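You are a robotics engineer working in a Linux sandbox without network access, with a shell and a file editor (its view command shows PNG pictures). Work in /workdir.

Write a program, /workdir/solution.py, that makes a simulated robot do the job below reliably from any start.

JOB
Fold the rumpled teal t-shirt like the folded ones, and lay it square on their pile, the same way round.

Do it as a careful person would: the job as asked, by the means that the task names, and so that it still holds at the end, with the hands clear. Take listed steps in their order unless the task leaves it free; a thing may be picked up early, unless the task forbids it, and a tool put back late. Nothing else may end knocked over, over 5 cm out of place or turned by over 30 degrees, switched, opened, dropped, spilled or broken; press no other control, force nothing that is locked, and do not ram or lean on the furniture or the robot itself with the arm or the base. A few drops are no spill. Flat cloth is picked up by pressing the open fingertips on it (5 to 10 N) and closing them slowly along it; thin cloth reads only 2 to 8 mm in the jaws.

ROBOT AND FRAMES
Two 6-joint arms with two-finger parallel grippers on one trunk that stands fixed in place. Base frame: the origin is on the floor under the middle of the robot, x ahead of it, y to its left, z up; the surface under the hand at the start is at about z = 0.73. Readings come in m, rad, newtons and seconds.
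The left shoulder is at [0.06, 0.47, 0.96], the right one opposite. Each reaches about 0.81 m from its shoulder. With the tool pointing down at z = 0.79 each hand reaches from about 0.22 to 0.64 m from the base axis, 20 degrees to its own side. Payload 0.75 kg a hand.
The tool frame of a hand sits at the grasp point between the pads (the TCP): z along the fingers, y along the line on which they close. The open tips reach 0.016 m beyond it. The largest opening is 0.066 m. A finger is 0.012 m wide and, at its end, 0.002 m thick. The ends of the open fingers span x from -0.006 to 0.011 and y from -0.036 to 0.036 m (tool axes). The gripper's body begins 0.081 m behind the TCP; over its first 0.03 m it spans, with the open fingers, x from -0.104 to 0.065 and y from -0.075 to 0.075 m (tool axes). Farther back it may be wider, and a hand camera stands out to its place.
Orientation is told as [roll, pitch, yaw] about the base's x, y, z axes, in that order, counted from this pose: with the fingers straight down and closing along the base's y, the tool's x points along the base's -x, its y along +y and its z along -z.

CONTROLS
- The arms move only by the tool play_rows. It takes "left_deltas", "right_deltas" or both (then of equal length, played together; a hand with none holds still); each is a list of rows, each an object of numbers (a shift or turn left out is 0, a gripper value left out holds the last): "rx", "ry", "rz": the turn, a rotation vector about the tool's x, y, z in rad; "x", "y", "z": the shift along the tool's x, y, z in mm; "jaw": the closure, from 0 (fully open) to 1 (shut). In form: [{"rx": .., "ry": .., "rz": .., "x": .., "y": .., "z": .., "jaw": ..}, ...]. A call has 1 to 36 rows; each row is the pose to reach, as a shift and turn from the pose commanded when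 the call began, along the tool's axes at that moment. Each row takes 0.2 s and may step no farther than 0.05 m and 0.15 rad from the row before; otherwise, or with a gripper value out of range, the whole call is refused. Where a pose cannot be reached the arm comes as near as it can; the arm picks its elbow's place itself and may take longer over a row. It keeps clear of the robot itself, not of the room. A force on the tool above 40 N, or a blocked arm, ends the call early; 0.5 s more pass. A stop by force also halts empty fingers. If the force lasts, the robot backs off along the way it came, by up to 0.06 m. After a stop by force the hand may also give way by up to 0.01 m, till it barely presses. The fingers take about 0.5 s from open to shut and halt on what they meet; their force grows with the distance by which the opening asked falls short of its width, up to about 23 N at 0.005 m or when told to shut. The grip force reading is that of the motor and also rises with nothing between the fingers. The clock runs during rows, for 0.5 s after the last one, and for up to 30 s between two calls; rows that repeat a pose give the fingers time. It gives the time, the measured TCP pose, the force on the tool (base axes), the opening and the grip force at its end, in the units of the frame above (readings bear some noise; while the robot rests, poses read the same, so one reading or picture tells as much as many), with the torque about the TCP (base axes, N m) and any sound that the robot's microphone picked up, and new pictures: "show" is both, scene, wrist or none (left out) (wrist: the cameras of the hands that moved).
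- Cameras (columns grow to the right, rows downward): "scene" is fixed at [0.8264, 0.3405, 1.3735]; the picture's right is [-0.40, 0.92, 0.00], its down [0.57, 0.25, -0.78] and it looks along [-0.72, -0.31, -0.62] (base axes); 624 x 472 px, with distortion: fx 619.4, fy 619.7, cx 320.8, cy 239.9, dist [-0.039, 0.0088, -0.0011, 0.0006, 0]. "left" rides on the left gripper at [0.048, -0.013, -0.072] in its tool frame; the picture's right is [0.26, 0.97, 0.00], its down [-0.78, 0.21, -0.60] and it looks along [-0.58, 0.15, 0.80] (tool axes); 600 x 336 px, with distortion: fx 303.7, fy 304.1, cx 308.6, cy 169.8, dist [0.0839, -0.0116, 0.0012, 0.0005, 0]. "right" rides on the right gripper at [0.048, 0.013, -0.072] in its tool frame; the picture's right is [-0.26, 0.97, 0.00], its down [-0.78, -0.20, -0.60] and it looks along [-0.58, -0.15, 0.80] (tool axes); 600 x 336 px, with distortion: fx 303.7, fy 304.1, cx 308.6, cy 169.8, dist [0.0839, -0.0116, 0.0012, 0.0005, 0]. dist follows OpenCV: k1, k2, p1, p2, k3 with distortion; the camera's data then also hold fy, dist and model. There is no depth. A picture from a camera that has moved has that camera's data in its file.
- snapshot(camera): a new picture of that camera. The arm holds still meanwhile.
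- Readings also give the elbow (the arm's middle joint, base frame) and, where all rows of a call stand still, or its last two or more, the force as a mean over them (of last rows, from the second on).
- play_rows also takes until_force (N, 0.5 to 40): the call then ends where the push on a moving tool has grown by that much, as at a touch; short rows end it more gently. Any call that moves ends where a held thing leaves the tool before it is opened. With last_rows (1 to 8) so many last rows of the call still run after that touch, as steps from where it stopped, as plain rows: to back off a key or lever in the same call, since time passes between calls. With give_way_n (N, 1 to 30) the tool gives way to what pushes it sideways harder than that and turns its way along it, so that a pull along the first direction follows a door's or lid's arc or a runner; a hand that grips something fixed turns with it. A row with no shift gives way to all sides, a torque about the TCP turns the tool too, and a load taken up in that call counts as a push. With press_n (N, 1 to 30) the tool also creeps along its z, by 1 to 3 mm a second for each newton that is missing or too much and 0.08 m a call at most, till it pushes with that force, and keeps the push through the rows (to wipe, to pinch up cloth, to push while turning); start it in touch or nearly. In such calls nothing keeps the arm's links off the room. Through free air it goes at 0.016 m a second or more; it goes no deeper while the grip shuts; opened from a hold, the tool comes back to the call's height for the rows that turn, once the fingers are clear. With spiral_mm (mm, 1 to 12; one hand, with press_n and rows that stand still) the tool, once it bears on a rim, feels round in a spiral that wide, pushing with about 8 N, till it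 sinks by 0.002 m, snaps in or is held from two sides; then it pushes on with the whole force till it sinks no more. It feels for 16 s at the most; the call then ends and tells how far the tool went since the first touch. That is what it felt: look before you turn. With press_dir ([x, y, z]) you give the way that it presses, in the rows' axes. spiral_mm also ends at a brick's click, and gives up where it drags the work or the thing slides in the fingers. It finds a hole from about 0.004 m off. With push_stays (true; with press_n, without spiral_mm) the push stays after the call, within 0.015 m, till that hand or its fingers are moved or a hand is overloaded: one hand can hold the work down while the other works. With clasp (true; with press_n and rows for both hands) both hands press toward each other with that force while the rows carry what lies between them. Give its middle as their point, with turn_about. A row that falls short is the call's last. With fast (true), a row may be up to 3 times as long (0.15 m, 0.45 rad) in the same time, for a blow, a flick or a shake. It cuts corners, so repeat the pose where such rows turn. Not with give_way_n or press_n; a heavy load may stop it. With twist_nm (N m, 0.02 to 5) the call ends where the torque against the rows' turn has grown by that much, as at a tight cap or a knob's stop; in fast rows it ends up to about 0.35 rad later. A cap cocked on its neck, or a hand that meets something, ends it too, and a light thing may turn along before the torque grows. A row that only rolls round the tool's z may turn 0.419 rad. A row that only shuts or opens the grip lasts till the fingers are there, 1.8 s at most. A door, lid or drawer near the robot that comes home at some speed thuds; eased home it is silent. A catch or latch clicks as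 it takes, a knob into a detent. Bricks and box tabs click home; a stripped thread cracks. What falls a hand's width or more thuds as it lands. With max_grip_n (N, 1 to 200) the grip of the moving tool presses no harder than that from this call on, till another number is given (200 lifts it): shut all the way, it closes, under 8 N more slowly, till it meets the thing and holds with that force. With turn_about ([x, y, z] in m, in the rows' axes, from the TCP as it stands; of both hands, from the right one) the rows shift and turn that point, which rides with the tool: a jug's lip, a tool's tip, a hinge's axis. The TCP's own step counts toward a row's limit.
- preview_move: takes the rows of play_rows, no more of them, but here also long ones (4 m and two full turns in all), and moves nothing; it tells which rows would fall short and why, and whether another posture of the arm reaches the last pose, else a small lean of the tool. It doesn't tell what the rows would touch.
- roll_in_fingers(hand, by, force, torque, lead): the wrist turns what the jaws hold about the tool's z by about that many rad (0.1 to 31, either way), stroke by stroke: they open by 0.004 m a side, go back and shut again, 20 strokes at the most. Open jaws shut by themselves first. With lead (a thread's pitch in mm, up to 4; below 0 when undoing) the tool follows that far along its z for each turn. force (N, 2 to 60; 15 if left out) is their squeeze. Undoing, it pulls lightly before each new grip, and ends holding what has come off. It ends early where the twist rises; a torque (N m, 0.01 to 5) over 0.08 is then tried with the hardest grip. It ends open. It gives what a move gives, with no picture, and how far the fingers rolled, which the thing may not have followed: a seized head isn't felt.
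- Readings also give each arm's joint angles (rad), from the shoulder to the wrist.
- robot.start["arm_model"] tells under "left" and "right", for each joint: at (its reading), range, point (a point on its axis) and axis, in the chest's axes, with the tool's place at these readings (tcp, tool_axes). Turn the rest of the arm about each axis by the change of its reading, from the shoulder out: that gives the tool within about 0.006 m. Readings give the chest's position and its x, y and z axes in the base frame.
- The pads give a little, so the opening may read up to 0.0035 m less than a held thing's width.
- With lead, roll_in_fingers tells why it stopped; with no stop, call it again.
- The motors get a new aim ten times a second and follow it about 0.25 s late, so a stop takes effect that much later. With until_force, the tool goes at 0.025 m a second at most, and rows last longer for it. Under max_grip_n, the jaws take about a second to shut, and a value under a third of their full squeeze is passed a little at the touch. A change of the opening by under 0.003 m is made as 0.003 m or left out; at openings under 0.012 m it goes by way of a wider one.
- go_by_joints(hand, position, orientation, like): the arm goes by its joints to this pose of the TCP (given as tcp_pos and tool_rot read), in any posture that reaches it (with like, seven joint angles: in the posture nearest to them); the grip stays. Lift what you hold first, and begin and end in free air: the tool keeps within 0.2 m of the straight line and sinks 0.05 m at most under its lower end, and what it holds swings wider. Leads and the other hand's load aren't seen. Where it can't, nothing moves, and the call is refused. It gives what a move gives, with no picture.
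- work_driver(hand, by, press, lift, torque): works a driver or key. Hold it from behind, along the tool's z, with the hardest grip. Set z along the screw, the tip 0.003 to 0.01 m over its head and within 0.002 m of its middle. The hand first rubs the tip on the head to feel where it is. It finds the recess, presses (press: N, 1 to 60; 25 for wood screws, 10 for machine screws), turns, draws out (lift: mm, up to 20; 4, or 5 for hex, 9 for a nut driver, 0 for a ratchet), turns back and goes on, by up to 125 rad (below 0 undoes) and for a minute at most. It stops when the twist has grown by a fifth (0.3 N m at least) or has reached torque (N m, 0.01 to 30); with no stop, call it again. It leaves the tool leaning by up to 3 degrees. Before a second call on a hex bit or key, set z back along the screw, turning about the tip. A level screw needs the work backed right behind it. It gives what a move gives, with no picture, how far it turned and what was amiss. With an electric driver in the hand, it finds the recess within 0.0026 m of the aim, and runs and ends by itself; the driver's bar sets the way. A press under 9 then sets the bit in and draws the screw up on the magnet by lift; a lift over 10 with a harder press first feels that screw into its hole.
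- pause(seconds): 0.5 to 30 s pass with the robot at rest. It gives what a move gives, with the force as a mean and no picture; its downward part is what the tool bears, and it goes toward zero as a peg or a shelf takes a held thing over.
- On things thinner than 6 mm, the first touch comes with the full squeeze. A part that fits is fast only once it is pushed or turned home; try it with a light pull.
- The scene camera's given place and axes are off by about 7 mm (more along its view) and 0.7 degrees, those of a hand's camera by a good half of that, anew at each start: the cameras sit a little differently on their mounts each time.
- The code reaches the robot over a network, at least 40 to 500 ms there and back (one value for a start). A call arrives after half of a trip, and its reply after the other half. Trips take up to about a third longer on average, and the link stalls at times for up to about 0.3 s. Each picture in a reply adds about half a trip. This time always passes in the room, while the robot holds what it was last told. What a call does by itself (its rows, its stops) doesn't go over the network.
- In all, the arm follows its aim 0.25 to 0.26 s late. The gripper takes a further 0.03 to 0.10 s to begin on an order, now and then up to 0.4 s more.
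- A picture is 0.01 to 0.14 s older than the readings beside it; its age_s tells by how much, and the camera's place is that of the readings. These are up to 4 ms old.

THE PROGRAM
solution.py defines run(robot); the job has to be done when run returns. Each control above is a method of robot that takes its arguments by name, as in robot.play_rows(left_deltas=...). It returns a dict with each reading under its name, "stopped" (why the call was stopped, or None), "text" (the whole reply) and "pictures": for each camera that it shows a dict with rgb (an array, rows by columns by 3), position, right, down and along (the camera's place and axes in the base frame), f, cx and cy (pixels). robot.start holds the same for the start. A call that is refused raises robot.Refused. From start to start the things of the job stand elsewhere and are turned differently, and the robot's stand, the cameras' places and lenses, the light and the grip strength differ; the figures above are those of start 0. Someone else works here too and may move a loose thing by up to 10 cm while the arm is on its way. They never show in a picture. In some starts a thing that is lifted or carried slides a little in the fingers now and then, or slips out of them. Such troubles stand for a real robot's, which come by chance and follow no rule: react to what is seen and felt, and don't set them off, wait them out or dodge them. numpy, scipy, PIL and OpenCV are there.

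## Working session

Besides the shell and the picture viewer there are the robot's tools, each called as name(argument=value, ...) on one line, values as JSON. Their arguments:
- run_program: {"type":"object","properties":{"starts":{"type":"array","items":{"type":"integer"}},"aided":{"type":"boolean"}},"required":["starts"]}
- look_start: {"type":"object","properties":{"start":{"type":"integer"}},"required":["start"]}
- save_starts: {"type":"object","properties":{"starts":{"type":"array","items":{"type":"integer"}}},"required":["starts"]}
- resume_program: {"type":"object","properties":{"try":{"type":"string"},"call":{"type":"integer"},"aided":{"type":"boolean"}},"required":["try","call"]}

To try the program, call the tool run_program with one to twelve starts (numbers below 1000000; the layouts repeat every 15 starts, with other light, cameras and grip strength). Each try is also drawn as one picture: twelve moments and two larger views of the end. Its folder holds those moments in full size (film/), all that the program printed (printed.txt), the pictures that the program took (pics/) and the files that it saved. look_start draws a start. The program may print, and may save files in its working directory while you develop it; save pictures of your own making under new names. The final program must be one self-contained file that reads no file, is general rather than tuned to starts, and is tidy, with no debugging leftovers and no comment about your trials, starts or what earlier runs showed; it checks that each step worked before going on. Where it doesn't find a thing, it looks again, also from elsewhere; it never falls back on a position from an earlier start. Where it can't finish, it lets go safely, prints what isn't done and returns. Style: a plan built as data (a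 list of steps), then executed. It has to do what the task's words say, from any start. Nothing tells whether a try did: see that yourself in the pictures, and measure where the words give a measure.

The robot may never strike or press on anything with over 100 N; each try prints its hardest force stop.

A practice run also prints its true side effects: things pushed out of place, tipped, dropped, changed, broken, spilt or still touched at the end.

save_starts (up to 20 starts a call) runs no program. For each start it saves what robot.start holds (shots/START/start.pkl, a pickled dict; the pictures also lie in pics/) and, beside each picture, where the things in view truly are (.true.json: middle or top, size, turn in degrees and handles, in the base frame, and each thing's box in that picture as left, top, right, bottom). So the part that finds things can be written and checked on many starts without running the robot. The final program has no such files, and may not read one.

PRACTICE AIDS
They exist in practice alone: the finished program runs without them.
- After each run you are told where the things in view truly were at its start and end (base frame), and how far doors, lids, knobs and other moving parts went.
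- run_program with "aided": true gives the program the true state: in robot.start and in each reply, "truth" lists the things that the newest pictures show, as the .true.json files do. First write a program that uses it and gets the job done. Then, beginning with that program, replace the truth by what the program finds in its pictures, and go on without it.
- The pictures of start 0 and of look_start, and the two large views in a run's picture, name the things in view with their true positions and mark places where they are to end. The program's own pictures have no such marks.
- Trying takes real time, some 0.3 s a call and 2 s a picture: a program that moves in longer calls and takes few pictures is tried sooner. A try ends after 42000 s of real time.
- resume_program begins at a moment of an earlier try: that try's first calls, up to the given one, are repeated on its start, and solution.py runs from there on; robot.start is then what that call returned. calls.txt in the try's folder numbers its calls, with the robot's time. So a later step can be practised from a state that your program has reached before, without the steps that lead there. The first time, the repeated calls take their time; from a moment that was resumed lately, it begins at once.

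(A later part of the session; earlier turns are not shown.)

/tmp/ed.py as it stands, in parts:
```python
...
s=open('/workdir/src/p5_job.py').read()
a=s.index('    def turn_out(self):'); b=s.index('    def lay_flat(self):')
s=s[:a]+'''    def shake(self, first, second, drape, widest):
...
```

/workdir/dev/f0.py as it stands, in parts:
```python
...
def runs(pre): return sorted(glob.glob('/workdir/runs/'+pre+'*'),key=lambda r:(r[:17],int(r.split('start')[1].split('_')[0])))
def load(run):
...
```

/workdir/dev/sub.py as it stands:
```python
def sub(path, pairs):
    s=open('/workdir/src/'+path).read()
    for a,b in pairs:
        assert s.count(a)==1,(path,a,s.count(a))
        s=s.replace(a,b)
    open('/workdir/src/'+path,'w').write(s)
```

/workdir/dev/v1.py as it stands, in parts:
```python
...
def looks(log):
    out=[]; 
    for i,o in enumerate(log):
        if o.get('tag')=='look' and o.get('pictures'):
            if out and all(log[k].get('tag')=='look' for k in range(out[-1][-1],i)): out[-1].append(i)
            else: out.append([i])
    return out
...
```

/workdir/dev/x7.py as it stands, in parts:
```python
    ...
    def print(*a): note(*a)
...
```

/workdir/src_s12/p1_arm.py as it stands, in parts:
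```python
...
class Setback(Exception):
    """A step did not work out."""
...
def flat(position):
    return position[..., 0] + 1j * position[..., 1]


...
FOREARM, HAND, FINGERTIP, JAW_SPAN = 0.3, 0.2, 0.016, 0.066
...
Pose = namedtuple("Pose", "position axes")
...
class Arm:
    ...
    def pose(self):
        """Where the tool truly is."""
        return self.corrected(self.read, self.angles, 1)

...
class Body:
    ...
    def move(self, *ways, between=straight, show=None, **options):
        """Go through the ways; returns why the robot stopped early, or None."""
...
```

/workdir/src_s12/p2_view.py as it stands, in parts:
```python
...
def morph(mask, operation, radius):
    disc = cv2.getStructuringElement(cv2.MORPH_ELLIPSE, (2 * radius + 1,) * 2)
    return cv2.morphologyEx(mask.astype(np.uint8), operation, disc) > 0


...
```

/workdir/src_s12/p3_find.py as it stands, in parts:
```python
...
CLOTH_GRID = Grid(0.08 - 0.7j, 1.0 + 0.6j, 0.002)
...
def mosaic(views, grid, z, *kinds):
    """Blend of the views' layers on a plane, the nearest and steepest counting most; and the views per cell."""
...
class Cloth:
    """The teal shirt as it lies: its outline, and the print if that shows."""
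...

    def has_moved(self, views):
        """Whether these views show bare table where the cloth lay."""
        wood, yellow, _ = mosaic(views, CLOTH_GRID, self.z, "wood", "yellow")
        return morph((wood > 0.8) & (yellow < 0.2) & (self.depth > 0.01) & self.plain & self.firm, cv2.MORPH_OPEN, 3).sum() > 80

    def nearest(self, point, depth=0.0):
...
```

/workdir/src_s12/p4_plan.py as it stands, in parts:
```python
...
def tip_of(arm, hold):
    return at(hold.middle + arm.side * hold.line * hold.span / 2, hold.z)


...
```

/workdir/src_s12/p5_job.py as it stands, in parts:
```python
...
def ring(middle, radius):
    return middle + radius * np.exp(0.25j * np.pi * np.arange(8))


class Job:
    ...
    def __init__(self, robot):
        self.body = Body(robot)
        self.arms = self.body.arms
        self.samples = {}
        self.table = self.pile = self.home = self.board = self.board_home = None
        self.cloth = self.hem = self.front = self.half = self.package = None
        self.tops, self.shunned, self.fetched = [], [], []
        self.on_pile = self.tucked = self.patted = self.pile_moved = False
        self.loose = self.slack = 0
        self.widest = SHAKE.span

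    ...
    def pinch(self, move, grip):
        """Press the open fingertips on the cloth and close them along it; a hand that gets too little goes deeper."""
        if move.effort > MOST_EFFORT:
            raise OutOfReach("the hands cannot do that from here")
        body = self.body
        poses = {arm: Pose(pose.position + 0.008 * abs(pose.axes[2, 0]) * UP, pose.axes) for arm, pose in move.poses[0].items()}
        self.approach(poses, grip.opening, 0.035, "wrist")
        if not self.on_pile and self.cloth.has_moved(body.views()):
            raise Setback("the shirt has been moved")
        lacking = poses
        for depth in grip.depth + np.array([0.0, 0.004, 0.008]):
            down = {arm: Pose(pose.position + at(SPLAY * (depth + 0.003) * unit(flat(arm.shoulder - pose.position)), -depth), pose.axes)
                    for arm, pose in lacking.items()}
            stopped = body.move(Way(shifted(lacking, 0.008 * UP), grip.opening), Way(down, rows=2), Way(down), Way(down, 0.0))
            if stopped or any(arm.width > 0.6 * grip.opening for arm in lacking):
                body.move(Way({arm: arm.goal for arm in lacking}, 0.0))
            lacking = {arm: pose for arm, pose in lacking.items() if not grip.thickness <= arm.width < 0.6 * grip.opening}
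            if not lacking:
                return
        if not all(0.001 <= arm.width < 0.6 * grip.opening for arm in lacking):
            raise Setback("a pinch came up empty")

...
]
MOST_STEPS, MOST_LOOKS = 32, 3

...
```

```bash
cd /workdir; cat runs/047_start1079/notes.txt | cut -c1-200 | sed -n 30,140p; cat src/p2_view.py
```

```text
    [88] slide Dr2 sh0 (-0.1+0.091j) 0.032j -> (0.468-0.343j) -43
    pile (0.46-0.338j) -44 b[0.473, -0.342]-135 o[0.463, -0.338]-134
    [96] slide Pr1 sh0 (0.137-0.085j) (-0.145+0.079j) -> (0.435-0.219j) -53
    pile (0.412-0.23j) -48 b[0.421, -0.22]-141 o[0.416, -0.23]-139
  [106] 32min A 0.075 half L 0.233 hw 0.160 0.172 bow 0.001 emb -0.004 over -0.001
stack
    cost 1.2+0.7 [0.37+0.08j 0.34-0.29j] [ 91. 130.]
    grip [0.0059, 0.0062]
  DROP right
    held [0.0053, 0.0]
  setback: the shirt slipped out
  [125] 45min A 0.020
fetch
    pile (0.413-0.231j) -48 b[0.421, -0.22]-141 o[0.416, -0.23]-139
    [129] slide Pr1 sh0 (-0.137+0.059j) (0.161-0.088j) -> (0.461-0.368j) -53
    pile (0.468-0.351j) -45 b[0.481, -0.353]-136 o[0.471, -0.35]-135
    [137] slide Pr1 sh0 (-0.137+0.004j) (0.121-0.048j) -> (0.538-0.436j) -40
    pile (0.529-0.433j) -37 b[0.542, -0.432]-127 o[0.533, -0.432]-127
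    [145] slide Pr2 sh0 (-0.101+0.118j) (0.023-0.182j) -> (0.521-0.547j) -10
    pile (0.541-0.548j) -1 b[0.557, -0.545]-89 o[0.547, -0.545]-91
    [153] slide Dr1 sh0 (-0.1+0.091j) (-0.112+0.078j) -> (0.455-0.48j) -1
    pile (0.444-0.478j) 1 b[0.458, -0.471]-87 o[0.45, -0.476]-87
    [161] slide Pr1 sh0 (0.071+0.117j) (-0.041-0.105j) -> (0.426-0.553j) -3
    pile (0.41-0.545j) -8 b[0.42, -0.544]-99 o[0.416, -0.542]-98
    [169] slide Pr1 sh0 (-0.099+0.118j) (-0.005-0.043j) -> (0.42-0.561j) -5
    pile (0.413-0.562j) -2 b[0.424, -0.562]-93 o[0.419, -0.559]-92
  [179] 48min A 0.020 part
shake_out
    cost 6.1+0.4 [0.4 +0.12j 0.31-0.1j ] [153.  98.]
    grip [0.0039, 0.0048]
    span 0.279
    held [0.0039, 0.0045]
  [190] 63min A 0.049
string_out
    cost 0.1+0.2 [0.38-0.26j 0.61-0.38j] [90. 42.]
    grip [0.0395]
  setback: the shirt has been moved
    held [0.0395]
  [196] 63min A 0.048
string_out
    cost 0.1+0.2 [0.38-0.26j 0.61-0.38j] [90. 42.]
    grip [0.0392]
  setback: the shirt has been moved
    held [0.0392]
  [202] 64min A 0.048
string_out
    cost 0.1+0.2 [0.39-0.26j 0.61-0.38j] [90. 42.]
    grip [0.0389]
  setback: the shirt has been moved
    held [0.0389]
  [208] 64min A 0.048
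string_out
    cost 0.1+0.2 [0.38-0.26j 0.61-0.38j] [90. 42.]
    grip [0.0412]
  setback: the shirt has been moved
    held [0.0412]
  [214] 65min A 0.049
string_out
    cost 0.1+0.2 [0.39-0.26j 0.61-0.38j] [90. 42.]
    grip [0.0409]
  setback: the shirt has been moved
    held [0.0409]
  [220] 65min A 0.049
string_out
    cost 0.1+0.2 [0.38-0.26j 0.61-0.38j] [90. 42.]
    grip [0.0395]
  setback: the shirt has been moved
    held [0.0395]
  [226] 65min A 0.048
fetch
    cost 0.0+0.4 [0.38-0.25j 0.41-0.32j] [-67. -67.]
    grip [0.0039]
    held [0.0039]
  [235] 72min A 0.052
shake_out
    cost 0.3+0.1 [0.37-0.14j 0.31-0.1j ] [100.  98.]
    grip [0.0406, 0.0389]
  setback: the shirt has been moved
    held [0.0406, 0.0389]
  [241] 73min A 0.052
shake_out
    cost 0.3+0.1 [0.39-0.13j 0.31-0.1j ] [95. 98.]
    grip [0.0406, 0.0409]
  setback: the shirt has been moved
    held [0.0406, 0.0409]
  [247] 73min A 0.052
string_out
    cost 0.1+0.2 [0.4 -0.32j 0.61-0.38j] [90. 42.]
    grip [0.0403]
  setback: the shirt has been moved
    held [0.0403]
  [253] 73min A 0.052
string_out
    cost 0.1+0.2 [0.4 -0.32j 0.61-0.38j] [90. 42.]
    grip [0.0403]
  setback: the shirt has been moved
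    held [0.0403]
  [259] 74min A 0.052
string_out
    cost 0.1+0.2 [0.41-0.32j 0.61-0.38j] [90. 42.]
    grip [0.0403]
  setback: the shirt has been moved
    held [0.0403]
  [265] 74min A 0.052
string_out
    cost 0.1+0.2 [0.41-0.32j 0.61-0.38j] [90. 42.]
    grip [0.0403]
  setback: the shirt has been moved
    held [0.0403]
  [271] 75min A 0.052
string_out


# ---------------------------------------------------------------- pictures

def blur(image, sigma):
    return cv2.GaussianBlur(np.asarray(image, np.float32), (0, 0), sigma)


def morph(mask, operation, radius):
    disc = cv2.getStructuringElement(cv2.MORPH_ELLIPSE, (2 * radius + 1,) * 2)
    return cv2.morphologyEx(mask.astype(np.uint8), operation, disc) > 0


def outline_of(mask):
    """The pixels round the largest patch of a mask, or None."""
    contours = cv2.findContours(mask.astype(np.uint8), cv2.RETR_EXTERNAL, cv2.CHAIN_APPROX_NONE)[0]
    return max(contours, key=cv2.contourArea) if contours else None


def filled(contour, shape):
    mask = np.zeros(shape, np.uint8)
    return mask > 0 if contour is None else cv2.drawContours(mask, [contour], 0, 1, -1) > 0


class Grid:
    """A regular grid over a horizontal plane: rows run along x, columns along y."""

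    def __init__(self, low, high, cell):
        self.low, self.cell = low, cell
        self.points = np.arange(low.real, high.real, cell)[:, None] + 1j * np.arange(low.imag, high.imag, cell)
        self.shape = self.points.shape

    def place_of(self, contour):
        return self.low + self.cell * (contour[:, 0, 1] + 1j * contour[:, 0, 0])

    def sample(self, image, points):
        """The image's values at these points, interpolated."""
        index = (np.asarray(points) - self.low) / self.cell
        row, column = np.clip(index.real, 0, self.shape[0] - 1.001), np.clip(index.imag, 0, self.shape[1] - 1.001)
        i, j, u, v = row.astype(int), column.astype(int), row % 1, column % 1
        return ((1 - u) * ((1 - v) * image[i, j] + v * image[i, j + 1])
                + u * ((1 - v) * image[i + 1, j] + v * image[i + 1, j + 1]))

    def depth(self, mask):
        """How far each cell lies inside the mask; negative outside."""
        inner, outer = (cv2.distanceTransform(part.astype(np.uint8), cv2.DIST_L2, 5) for part in (mask, ~mask))
        return self.cell * np.where(mask, inner - 0.5, 0.5 - outer)


class View:
    """A hand camera's picture, the kinds of surface in it, and the camera's true place."""

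    def __init__(self, arm, picture):
        self.arm, self.rgb = arm, picture["rgb"]
        self.lens = np.array([[picture["f"], 0, picture["cx"]], [0, picture["fy"], picture["cy"]], [0, 0, 1]])
        self.distortion = np.asarray(picture["dist"], float)
        self.read = Pose(np.asarray(picture["position"], float),
                         np.stack([picture["right"], picture["down"], picture["along"]], 1))
        self.mount = Pose(arm.read.axes.T @ (self.read.position - arm.read.position), arm.read.axes.T @ self.read.axes)
        self.slope = arm.error_slope(arm.angles, self.read.position)
        self.twist = self.slope @ arm.errors
        red, green, blue = np.moveaxis(blur(self.rgb, 0.8) + 4, -1, 0)
        redness, blueness = np.log(red / green), np.log(blue / green)
        self.blueness = blueness
        self.shade = np.log(self.rgb.sum(-1, dtype=np.float32) + 10)
        self.teal = (redness < -0.22) & (blueness < 0.3 * -redness) & (green > 45)
        self.light = (red + green + blue) / np.percentile(red + green + blue, 85)
        self.hidden = morph(morph(~self.teal & (self.light < 0.42), cv2.MORPH_OPEN, 3), cv2.MORPH_DILATE, 4)
        if arm.fingers is not None and arm.width > JAW_SPAN - 0.004:
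            self.hidden |= arm.fingers
        # In glare the red channel is clipped, so a surface may be redder than it looks.
        glare = red > 0.96 * max(np.percentile(red, 99.7), 220)
        tint = redness + 0.6 * blueness
        self.wood = (blueness < -0.24) & (blueness > -0.8) & (tint < 0.13) & (glare | (tint > -0.13))
        self.yellow = (glare | (blueness < -0.15)) & (redness > -0.22) & (redness < 0.02 - 0.15 * blueness)
        # Bleached orange looks like a sheen on wood; it counts for less, so that it takes all views to bear it out.
        bleached = glare & (redness > 0.04) & (tint > np.median(np.r_[tint[self.wood & glare], np.zeros(2000)]) + 0.11)
        self.orange = (blueness < -0.05) * np.maximum(redness > np.maximum(0.33, -1.3 * blueness), 0.66 * bleached)

    def camera(self):
        return Pose(self.read.position + self.twist[:3], turn(self.twist[3:]) @ self.read.axes)

    def pixels_of(self, ray):
        x, y = (ray[..., k] / np.maximum(ray[..., 2], 1e-3) for k in (0, 1))
        k1, k2, p1, p2, k3 = self.distortion
        r = np.minimum(x * x + y * y, 2.5)
        gain = 1 + r * (k1 + r * (k2 + r * k3))
        bent = np.stack([x * gain + 2 * p1 * x * y + p2 * (r + 2 * x * x),
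                         y * gain + 2 * p2 * x * y + p1 * (r + 2 * y * y)], -1)
        return np.where((r < 2.5)[..., None], bent * self.lens.diagonal()[:2] + self.lens[:2, 2], -9).astype(np.float32)

    def chart(self, grid, z, *images):
        """Where the plane at this height is in sight, then each image as it lies on that plane."""
        pixels = self.pixels_of(self.rays_to(grid.points, z))
        layers = [cv2.remap(np.asarray(image, np.float32), pixels, None, cv2.INTER_LINEAR)
                  for image in (~self.hidden, *images)]
        return [layers[0] > 0.99] + layers[1:]

    def footprint(self, points):
        """The length of table that one pixel covers at these points."""
        origin = self.camera().position
        height = origin[2] - TABLE_Z
        return (np.abs(points - flat(origin)) ** 2 + height ** 2) / (height * self.lens[0, 0])

    def drift(self, points):
        """How these charted points of the table move as the camera shifts and turns."""
        ray = at(points, TABLE_Z) - self.camera().position
        moves = [axis + 0 * ray for axis in np.eye(3)] + [np.cross(axis, ray) for axis in np.eye(3)]
        return np.stack([move[:, :2] - ray[:, :2] * move[:, 2:] / ray[:, 2:] for move in moves], -1)

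    def rays_to(self, points, z=TABLE_Z):
        origin, axes = self.camera()
        return (at(points, z) - origin) @ axes

    def points_of(self, rays):
        origin, axes = self.camera()
        rays = rays @ axes.T
        return flat(origin + rays * (TABLE_Z - origin[2]) / rays[:, 2:])


def mask_fingers(arm, views):
    """The open fingers are what is dark in nearly every picture of a hand's camera."""
    own = [view for view in views if view.arm is arm]
    dark = np.percentile([view.light for view in own], 70, axis=0) < 0.6
    arm.fingers = morph(morph(dark, cv2.MORPH_OPEN, 3), cv2.MORPH_DILATE, 4)
    for view in own:
        view.hidden |= arm.fingers


# ---------------------------------------------------------------- calibration

GRAIN_GRID = Grid(0.14 - 0.6j, 0.955 + 0.455j, 0.002)
PATCH = 24

# Patches of the table in one view: their numbers, the rays to them, and how sharply each is fixed.
Ties = namedtuple("Ties", "view patches rays weights")


def grain(view):
    """The table's fine texture, charted and of even contrast, and where it is known."""
    bare = morph(morph(view.wood, cv2.MORPH_CLOSE, 2), cv2.MORPH_ERODE, 5)
    seen, shade, bare = view.chart(GRAIN_GRID, TABLE_Z, view.shade, bare)
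    known = (seen & (bare > 0.99) & (view.footprint(GRAIN_GRID.points) < 0.005)).astype(np.float32)

    def mean(image, sigma):
        return blur(image * known, sigma) / (blur(known, sigma) + 1e-3)

    detail = mean(shade, 0.8) - mean(shade, 4)
    return np.clip(detail / np.sqrt(mean(detail ** 2, 8) + 1e-6), -2, 2) * known, known


def search_grain(view, pattern, covered):
    """Shift and turn a view on the table to where its grain best fits the pattern."""
    texture, known = grain(view)
    middle = np.argwhere(known).mean(0)
    spectra = [np.fft.rfft2(image) for image in (pattern, covered)]
    fits = []
    for degrees in np.arange(-10.5, 10.6, 1.5):
        warp = cv2.getRotationMatrix2D(tuple(middle[::-1]), degrees, 1)
        match, overlap = (np.roll(np.fft.irfft2(spectrum * np.fft.rfft2(cv2.warpAffine(image, warp, known.shape[::-1])).conj(),
                                                known.shape), (35, 35), (0, 1))[:71, :71]
                          for spectrum, image in zip(spectra, (texture, known)))
        score = match / np.sqrt(np.abs(overlap) + 1000)
        fits.append((score.max(), np.radians(degrees), np.unravel_index(score.argmax(), score.shape)))
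    _, angle, (rows, columns) = max(fits)
    pivot = GRAIN_GRID.low + GRAIN_GRID.cell * complex(*middle)
    shift = (flat(view.camera().position) - pivot) * (np.exp(1j * angle) - 1)
    view.twist = view.twist + np.r_[at(shift + GRAIN_GRID.cell * complex(rows - 35, columns - 35), 0.0), angle * UP]


def tie_grain(view, pattern, covered, scales):
    """Settle a view on the pattern, coarse to fine; None where the two do not agree."""
    for scale in scales:
        texture, known = grain(view)
        texture, wanted = blur(texture, scale), blur(pattern, scale)
        shared = morph(known * covered, cv2.MORPH_ERODE, 2)
        if shared.sum() < 2000:
            return None
        gradient = np.stack(np.gradient((texture + wanted) / 2, GRAIN_GRID.cell), -1)[shared]
        slope = np.einsum("ni,nia->na", gradient, view.drift(GRAIN_GRID.points[shared]))
        misfit = (texture - wanted)[shared]
        trust = 1 / (1 + 2 * misfit ** 2)
        damping = np.diag([3e5] * 3 + [3e4] * 3)
        view.twist = view.twist + 1.5 * np.linalg.solve(slope.T * trust @ slope + damping, slope.T * trust @ misfit)
    if np.corrcoef(texture[shared], wanted[shared])[0, 1] < 0.6:
        return None
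    cells = np.argwhere(shared) // PATCH
    patches, index = np.unique(cells[:, 0] * 100 + cells[:, 1], return_inverse=True)
    weights = np.zeros((len(patches), 2, 2))
    np.add.at(weights, index, gradient[:, :, None] * gradient[:, None, :] * trust[:, None, None] / 30)
    middles = GRAIN_GRID.low + GRAIN_GRID.cell * PATCH * (patches // 100 + 1j * (patches % 100) + 0.5 + 0.5j)
    return Ties(view, patches, view.rays_to(middles), weights)


def fit_errors(arms, ties):
    """Find the errors of the arms with which all views put each patch in the same place.

    Returns the views that agree with the result.
    """
    patches, size = np.unique(np.concatenate([tie.patches for tie in ties])), len(ERROR_SIZES)
    prior = np.diag(np.tile(ERROR_SIZES, len(arms)) ** -2.0)
    trust = np.ones(len(ties))
    for _ in range(20):
        errors = np.concatenate([arm.errors for arm in arms])
        terms, total = [], np.zeros((len(patches), 2, 2)) + np.eye(2)
        mean_place, mean_slope = np.zeros((len(patches), 2)), np.zeros((len(patches), 2, len(errors)))
        for tie, share in zip(ties, trust):
            view, index = tie.view, np.searchsorted(patches, tie.patches)
            view.twist = view.slope @ view.arm.errors
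            points = view.points_of(tie.rays)
            place, slope = at(points, 0.0)[:, :2], np.zeros((len(points), 2, len(errors)))
            first = size * arms.index(view.arm)
            slope[..., first:first + size] = view.drift(points) @ view.slope
            weights = share * (tie.weights + 1e4 * np.eye(2))
            total[index] += weights
            mean_place[index] += np.einsum("nij,nj->ni", weights, place)
            mean_slope[index] += weights @ slope
            terms.append((index, place, slope, weights))
        total -= np.eye(2)
        mean_place, mean_slope = np.linalg.solve(total, mean_place[..., None])[..., 0], np.linalg.solve(total, mean_slope)
        normal, pull, misfits = prior.copy(), prior @ errors, []
        for index, place, slope, weights in terms:
            miss, slope = place - mean_place[index], slope - mean_slope[index]
            normal += np.einsum("nia,nib->ab", slope, weights @ slope)
            pull += np.einsum("nia,nij,nj->a", slope, weights, miss)
            misfits.append(np.sqrt(np.mean(miss ** 2)))
        for arm, part in zip(arms, np.split(errors - np.linalg.solve(normal, pull), len(arms))):
            arm.errors = part
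        trust = 1 / (1 + (np.array(misfits) / max(1.5 * np.median(misfits), 0.001)) ** 2) ** 2
    return [tie.view for tie, misfit in zip(ties, misfits) if misfit < 0.004]


def calibrate(arms, views):
    """Set the arms' errors from overlapping views of the table; returns the views that bear them out."""
    areas = {view: grain(view)[1].sum() for view in views}
    views = sorted((view for view in views if areas[view] > 3000), key=areas.get, reverse=True)
    if len(views) < 4:
        return []
    total, count = grain(views[0])
    ties = {views[0]: None}
    for view in views[1:] * 2:
        if view not in ties:
            view.twist = view.slope @ view.arm.errors
            pattern = total / np.sqrt(np.maximum(count * (count + 1) / 2, 1))
            search_grain(view, pattern, (count > 0).astype(np.float32))
            if tie_grain(view, pattern, count > 0, (2, 1.5, 1.2, 1, 0.7, 0.7)):
                ties[view] = grain(view)
                total, count = total + ties[view][0], count + ties[view][1]
    agreeing = list(ties)
    for _ in range(3):
        charts = {view: grain(view) for view in agreeing}
        total, count = (sum(chart[k] for chart in charts.values()) for k in (0, 1))
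        found = []
        for view in views:
            texture, known = charts.get(view, (0, 0))
            found.append(tie_grain(view, (total - texture) / np.maximum(count - known, 1), count > known, (1.2, 0.8, 0.7)))
        found = [tie for tie in found if tie]
        if len(found) < 4:
            return []
        agreeing = fit_errors(arms, found)
        for view in views:
            view.twist = view.slope @ view.arm.errors
        if len(agreeing) < 4:
            return []
    return agreeing
```

```bash
cd /workdir; cat > /tmp/e.py <<'EOF'
exec(open('/workdir/dev/sub.py').read())
sub('p3_find.py',[('''    def has_moved(self, views):
        """Whether these views show bare table where the cloth lay."""
        wood, yellow, _ = mosaic(views, CLOTH_GRID, self.z, "wood", "yellow")
        return morph((wood > 0.8) & (yellow < 0.2) & (self.depth > 0.01) & self.plain & self.firm, cv2.MORPH_OPEN, 3).sum() > 80
''','''    def has_moved(self, views, spots):
        """Whether these views show bare table around the spots, where the cloth lay."""
        wood, yellow, _ = mosaic(views, CLOTH_GRID, self.z, "wood", "yellow")
        covered = (np.abs(CLOTH_GRID.points[..., None] - spots).min(-1) < 0.09) & (self.depth > 0.01) & self.plain & self.firm
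        return morph(covered & (wood > 0.8) & (yellow < 0.2), cv2.MORPH_OPEN, 3).sum() > 80
''')])
sub('p5_job.py',[('''        if not self.on_pile and self.cloth.has_moved(body.views()):
            raise Setback("the shirt has been moved")
''','''        self.warned = not (self.on_pile or self.warned) and self.cloth.has_moved(body.views(), spots)
        if self.warned:
            raise Setback("the shirt seems to have been moved")
'''),('''        body = self.body
        poses = {arm: Pose(pose.position + 0.008''','''        body, spots = self.body, [flat(tip_of(arm, move.holds[0])) for arm in move.poses[0]]
        poses = {arm: Pose(pose.position + 0.008'''),
('self.on_pile = self.tucked = self.patted = self.pile_moved = False','self.on_pile = self.tucked = self.patted = self.pile_moved = self.warned = False'),
('MOST_STEPS, MOST_LOOKS = 32, 3','MOST_STEPS, MOST_LOOKS = 40, 3')])
EOF
python /tmp/e.py; cat dev/v1.py | head -20; cat > dev/o7.py <<'EOF'
# has_moved margins over all pinches on the table
exec(open('/workdir/dev/v1.py').read().split("if __name__")[0])
for r in sum([runs(p) for p in sys.argv[1].split(',')],[]):
    log,arms,views=load(r); out=[]
    for idx in looks(log):
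        i=idx[-1]
        ks=[k for k in range(i+1,min(i+6,len(log))) if log[k].get('pictures') and log[k]['tag'] not in('look','pile','survey','tuck')]
        if not ks or any(log[k]['tag'] in('look','pile') for k in range(i+1,ks[0])): continue
        k=ks[0]; V=views(*idx); C=Cloth(V)
        if C.area==0: continue
        if C.area<0.055: C=Cloth(V,0.75)
        W=views(k); spots=[flat(log[k]['goal'][w.arm.name][0]+FINGERTIP*log[k]['goal'][w.arm.name][1][:,2]) for w in W]
        wood,yellow,_=mosaic(W,CLOTH_GRID,C.z,'wood','yellow'); base=(C.depth>0.01)&C.plain
        near=np.abs(CLOTH_GRID.points[...,None]-spots).min(-1)<0.09
        bare=(wood>0.8)&(yellow<0.2)
        n=morph(bare&base&near,cv2.MORPH_OPEN,3).sum()
        hit=sum(morph(np.roll(bare,(int(s.real/0.002),int(s.imag/0.002)),(0,1))&base&near,cv2.MORPH_OPEN,3).sum()>80 for s in ring(0,0.06))
        out.append(f"{log[k]['tag'][:4]}:{n}/{hit}")
    print(r[-13:],*out,flush=True)
EOF
(python dev/o7.py 047_start1079,047_start1024,041_start187,047_start1094 > /tmp/a.txt 2>&1 & python dev/o7.py 040_start16,047_start1096,047_start1080 > /tmp/b.txt 2>&1; wait); cat /tmp/a.txt /tmp/b.txt
```

```text
# mosaics of each look in some runs:  v1.py PREFIX [first look] [count]
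exec(open('/workdir/dev/f0.py').read())
def looks(log):
    out=[]; 
    for i,o in enumerate(log):
        if o.get('tag')=='look' and o.get('pictures'):
            if out and all(log[k].get('tag')=='look' for k in range(out[-1][-1],i)): out[-1].append(i)
            else: out.append([i])
    return out
if __name__=='__main__':
    T=[]; lo=int(sys.argv[2]) if len(sys.argv)>2 else 1; cnt=int(sys.argv[3]) if len(sys.argv)>3 else 4; N=int(sys.argv[4]) if len(sys.argv)>4 else 300
    cols=[]
    for r in [r for p in sys.argv[1].split(',') for r in runs(p)]:
        log,arms,views=load(r); L=looks(log)[lo:lo+cnt]; col=[]
        for idx in L:
            V=views(*idx); C=Cloth(V); t=Tile(V,C.middle,0.29,0.735,N,f"{r[14:].replace('start','')} [{idx[0]}]")
            h=C.hem(); F=C.front()
            if h is not None: t.dot(h[[0,-1]],(0,0,255),2)
            if F: t.dot([F.neck,F.place(0)],(255,0,0),2)
            col.append(t.im)
047_start1079 shak:0/8 lay_:0/4 halv:0/7 stac:0/4 shak:0/1 stri:0/4 stri:0/4 stri:0/4 stri:0/4 stri:0/4 stri:0/4 fetc:0/5 shak:0/7 shak:0/7 stri:0/5 stri:0/5 stri:0/5 stri:0/5 stri:0/5 stri:0/5 fetc:0/4 shak:0/8 shak:0/8 stri:0/5 stri:0/5 stri:0/5 stri:0/5 stri:0/4 shak:0/8 turn:0/7 lay_:0/3
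047_start1024 shak:0/8 fetc:0/4 shak:0/8 stri:0/3 stri:0/3 stri:0/2 stri:0/3 stri:0/3 stri:0/3 fetc:0/6 shak:0/6 stri:0/5 stri:0/6 shak:0/6 turn:0/4 fetc:0/3 shak:0/7 turn:0/4 lay_:0/4
/041_start187 shak:0/6 stri:0/4 stri:0/4 shak:0/8 stri:0/5 stri:0/4 shak:0/8 stri:0/3 stri:0/3 shak:0/8 fetc:0/3 shak:0/4 lay_:0/3 stri:0/6 stri:0/3 shak:0/5 stri:0/2 stri:0/2 stri:0/1 stri:0/1 fetc:0/4 shak:0/6 shak:0/5 lay_:0/4 halv:0/3 stac:0/4
047_start1094 stri:0/4 stri:0/3 shak:0/5 turn:0/6 lay_:0/3 lay_:0/3 halv:0/7 stac:0/3 fetc:0/0
/040_start165 shak:0/7 lay_:0/3 halv:0/6 stac:0/7
/040_start166 shak:0/7 lay_:0/4 halv:0/7 stac:0/4
/040_start167 shak:0/8 lay_:0/5 halv:0/7 stac:0/3
/040_start168 shak:0/8 lay_:0/6 halv:0/7 stac:0/4
/040_start169 shak:0/8 lay_:0/4 halv:0/4 stac:0/4
047_start1096 shak:0/7 lay_:0/4 halv:0/7 stri:0/3 stri:0/1 shak:0/8 turn:0/8 lay_:0/4 halv:0/7 stac:0/5 shak:0/5 lay_:0/4
047_start1080 shak:0/7 lay_:0/5 halv:0/4 stac:0/5 fetc:0/0 fetc:0/4 fetc:0/1 shak:33/5
```

```bash
cd /workdir; cat src/p*.py > /tmp/sol.py; python - <<'EOF'
import ast,re,collections
src=open('/tmp/sol.py').read()
t=ast.parse(src)
names=collections.Counter(re.findall(r'[A-Za-z_][A-Za-z_0-9]*',src))
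defs=set()
for n in ast.walk(t):
    if isinstance(n,(ast.FunctionDef,ast.ClassDef)): defs.add(n.name)
    if isinstance(n,ast.Name) and isinstance(n.ctx,ast.Store): defs.add(n.id)
    if isinstance(n,ast.Attribute) and isinstance(n.ctx,ast.Store): defs.add(n.attr)
    if isinstance(n,ast.arg): defs.add(n.arg)
print([d for d in defs if names[d]<2])
L=src.splitlines()
print(len(L), collections.Counter(len(l)//10*10 for l in L if len(l)>=110))
for f in ast.walk(t):
    if isinstance(f,ast.FunctionDef):
        st={n.id for n in ast.walk(f) if isinstance(n,ast.Name) and isinstance(n.ctx,ast.Store)}|{a.arg for a in f.args.args}
        ld={n.id for n in ast.walk(f) if isinstance(n,ast.Name) and isinstance(n.ctx,ast.Load)}
        u=st-ld-{'_','self'}
        if u: print(f.name,u)
EOF
python -m pyflakes /tmp/sol.py 2>&1 | head; python -m pycodestyle --max-line-length=135 /tmp/sol.py 2>&1 | head; awk 'length>130' /tmp/sol.py | wc -l;  awk 'length>120' /tmp/sol.py | wc -l
```

```text
[]
1924 Counter({110: 111, 120: 56, 130: 14})
straight {'arm'}
python3.13: No module named pyflakes
python3.13: No module named pycodestyle
13
63
```

```bash
cd /workdir; for f in src/p*.py; do awk -v f=${f#src/p} 'length>120 {print substr(f,1,1)":"NR": "$0}' $f; done
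```

```text
1:153:         """Grows from 0 as a pose nears the arm's limits or the gripper nears the floor, the pile, the stand or a wall."""
2:160:         match, overlap = (np.roll(np.fft.irfft2(spectrum * np.fft.rfft2(cv2.warpAffine(image, warp, known.shape[::-1])).conj(),
2:220:         mean_place, mean_slope = np.linalg.solve(total, mean_place[..., None])[..., 0], np.linalg.solve(total, mean_slope)
2:256:             found.append(tie_grain(view, (total - texture) / np.maximum(count - known, 1), count > known, (1.2, 0.8, 0.7)))
3:75:     return [Wall(point, outward) for point, outward in zip(middles, unit(middles - corners.mean())) if outward.real > 0.3]
3:102:     off = np.minimum(np.abs([local.real, local.imag] - low[..., None]), np.abs([local.real, local.imag] - high[..., None]))
3:196:         covered = (np.abs(CLOTH_GRID.points[..., None] - spots).min(-1) < 0.09) & (self.depth > 0.01) & self.plain & self.firm
3:243:                 stitches = CLOTH_GRID.sample(self.creases, edge[10:-10, None] + 1j * way * np.arange(0.012, 0.03, 0.001))
3:283:             np.arange(-0.024, 0.017, 0.002), np.arange(-0.05, 0.0505, 0.002), np.linspace(-0.36, 0.36, 7), (13, 17, 21)))
3:286:         seam = np.clip(CLOTH_GRID.sample(self.creases, lowest + axis * (curve * across ** 2 + 1j * across)), -0.03, 0.06)
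3:288:         return lowest[best] + way * self.reach(lowest[best] + 1j * way * np.linspace(-0.065, 0.065, 27), way, 0.075).max()
3:297:         misfit = np.abs(above - NECK_TO_PRINT).mean(1) + np.abs(below - length + NECK_TO_PRINT).mean(1) + 3 * below.std(1)
3:307:     """A shirt lying face up, whole or halved. Its frame has the lower edge at 0, x toward the neck and y to the left."""
4:31:     cost = (arm.strain(position, axes, 0.88) + excess((0.97 - position[:, 2]) / 0.02) + excess((position[:, 0] - 0.72) / 0.03)
4:103:                 cost = (cost + 0.25 * (facing * leans.ahead - np.asarray(hold.lean)[..., None]) ** 2)[..., None, :] + twist
4:113:     return totals.min(-1), np.take_along_axis(attitudes, totals.argmin(-1)[..., None, None, None, None], -4)[..., 0, :, :, :]
4:128:     return sum(excess((np.linalg.norm(tip_of(arm, hold) - arm.shoulder, axis=-1) - 0.72) / 0.03) for hold in holds for arm in arms)
4:170:                            pinch.z + max(np.sqrt(share) * (hang.z - pinch.z), clear), pinch.line * np.exp(1j * share * swing),
4:199:     middles, lines = (part.ravel() for part in np.meshgrid(middles, 1j * np.exp(1j * np.radians(np.arange(-96, 97, 8)))))
4:248:         slants = slants * np.exp(1j * (touch.turns[0] * spots.real * step.imag - touch.turns[1] * spots.imag * step.real))
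4:250:     return np.array([frame * (spots - touch.run_up * ways), frame * (spots + (lengths + 0.012) * ways), -outward + 0 * spots,
4:255:     """About how far the board has to be slid, by the rim on one side, to come to a goal; turning it may take a detour."""
4:269:     return axes, 12 * (1 + axes[:, 2, 2]) + 6 * (flat(axes[..., 0]) / inwards[0]).real ** 2, 0.11 * UP - 0.06 * axes[..., 2]
4:292: # Where the fingertip is set down and where it ends, the way to the shirts at each, how it touches, and where the board then lies.
4:309:     downs, ups, inward, shifts, slants, glancing = np.hstack([drags] + [strokes(PUSH, edge) for edge in (1j * side, 1, -1)])
4:310:     # For each place that is reached: the board's middle and collar, the first stroke, the cost so far and that expected in all.
4:325:         costs = (costs + glancing[stroke]).real + 0.5 + 4 * to_go + 0.4 * reach.effort(points, inwards) + hindrance(ends, points)
4:330:         waiting = np.r_[waiting[fresh[30:]], np.c_[ends.middle, ends.collar, firsts, costs, costs + 12 * to_go][costs < 40]]
4:339:     """A move in one attitude: down with the shut fingers on the slide's first point, along to its last, and up again."""
4:348:             + 0.02 * ((angles[0] - arm.angles) ** 2).sum(1) + 10 * excess(np.abs(np.diff(angles, axis=0)) - 1).sum((0, 2)))
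5:9: STRING = Drape(0.0, [(0.5, 0.53), (0.36, 0.39), (0.04, 0.06), (0.0, 0.025)], mirrored(0.02j, 0.25 + 0.07j, 0.48 + 0.03j))
5:15: HALVE = Drape(None, [(0.24, 0.255), (0.03, 0.05), (0.0, 0.025)], mirrored(-0.025 + 0.11j, 0.135j, 0.1 + 0.145j, 0.2 + 0.11j))
5:16: HALF_OUTLINE = mirrored(-0.02, -0.02 + 0.08j, -0.02 + 0.16j, 0.06 + 0.195j, 0.12 + 0.22j, 0.15 + 0.18j, 0.18 + 0.14j, 0.215 + 0.06j, 0.21)
5:88:         """Bring hands to these poses through free air; a hand that is not needed, or might meet the other, rests first."""
5:89:         gaps = [gap({arm: by_joints(arm, arm.goal, pose, share) for arm, pose in poses.items()}) for share in np.linspace(0, 1, 9)]
5:105:         return [view for numbers in postures for view in self.view_from({arm: posture(arm, *numbers) for arm in self.arms})]
5:135:             pile = self.pile_under_shirt(views) if self.on_pile else find_pile(views, near, self.pile and self.pile.collar)
5:137:                 guess = carried(self.board, self.pile, pile) if self.board else pile._replace(width=BOARD_WIDTH, length=BOARD_LENGTH)
5:200:         return np.min([self.table] + [beyond(board, ROOM_GRID.points) - 0.025 for board in self.lane(self.home) + [self.board]]
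5:245:         return (corners_of(self.package) - corners_of(self.pile._replace(width=self.width, length=self.length))) / self.pile.collar
5:277:                 and (self.fault() < self.slack or (self.fault() < SLACK and self.stack_move().effort > MOST_EFFORT / 2)))
5:290:         if self.body.move(Way(shifted(poses, height * UP), rows=4), show=show) or not all([arm.settle() for arm in poses]):
5:298:         poses = {arm: Pose(pose.position + 0.008 * abs(pose.axes[2, 0]) * UP, pose.axes) for arm, pose in move.poses[0].items()}
5:305:             down = {arm: Pose(pose.position + at(SPLAY * (depth + 0.003) * unit(flat(arm.shoulder - pose.position)), -depth), pose.axes)
5:307:             stopped = body.move(Way(shifted(lacking, 0.008 * UP), grip.opening), Way(down, rows=2), Way(down), Way(down, 0.0))
5:310:             lacking = {arm: pose for arm, pose in lacking.items() if not grip.thickness <= arm.width < 0.6 * grip.opening}
5:319:         if self.body.move(Way(poses, 0.03), Way(shifted(poses, at(away, 0.025)), rows=2), Way(shifted(poses, at(away, 0.14)))):
5:332:         return np.mean([arm.side * (flat(arm.goal.position - pose.position) / line).real for arm, pose in poses.items()]) * line
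5:351:             stopped = self.body.move(*(Way(stop, rows=rows) for stop, rows in zip(poses[move.hang + 1:], fling)), fast=True)
5:392:                 drawback = min(costs[best], 20) + 12 * (spot not in tips) + 12 * sum(abs(spot - old) < 0.02 for old in self.fetched)
5:409:             move = cheapest(plan_drape([arm], self.room(), Hold(tip, TABLE_Z, 1j), STRING, trail, afterwards, LOOSE) for trail in (1, -1))
5:438:         face_up = emblem is not None and ((emblem - first) / way).imag > 0.18 and self.cloth.reach(emblem, 1j * way) > 0.08
5:439:         move = cheapest(plan_drape(self.arms, self.room(), pinch, FLATTEN, np.sign((pinch.line / way).real) * (-1 if face_up else 1),
5:449:         sides = (front.place(front.length - self.length + 1j * side * (front.half_width(side) - 0.014)) for side in (1, -1))
5:471:         return {(side, hand): self.tuck_holds(pile, -side, hand, FOLD_SPAN)[::-3] + self.stack_holds(pile, side, hand, FOLD_SPAN)[::3]
5:496:                 middle, way, floor = self.cloth.emblem + pile.collar * (NECK_TO_PRINT - self.length / 2), pile.collar, pile.top
5:501:                 holds = self.stack_holds(pile, side, hand, pinch.span, ((pinch.middle - middle) / way).real + STACK_AHEAD)
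5:567:         goals = home._replace(middle=cells + np.zeros((len(SLANTS), 1)), collar=home.collar * np.exp(1j * SLANTS)[:, None] + 0 * cells)
5:570:         goals = some(goals, (np.argsort(excess(far - 4) + np.abs(cells - home.middle))[:, :60] + rows * len(cells)).ravel())
5:580:                               collar=goal.collar * (board.collar / goal.collar) ** share) for share in (0, 0.2, 0.4, 0.7)]
5:587:             nearest = boards.middle.real - (np.abs(boards.collar.real) * BOARD_LENGTH + np.abs(boards.collar.imag) * BOARD_WIDTH) / 2
5:595:         for slide in islice(iter(partial(first_slide, self.rim_reach, self.board, goal, gain, self.rim_side, hindrance), None), 5):
5:651: # A step is skipped when its result, or that of a later one, shows. It is given up for an earlier one after so many tries.
```

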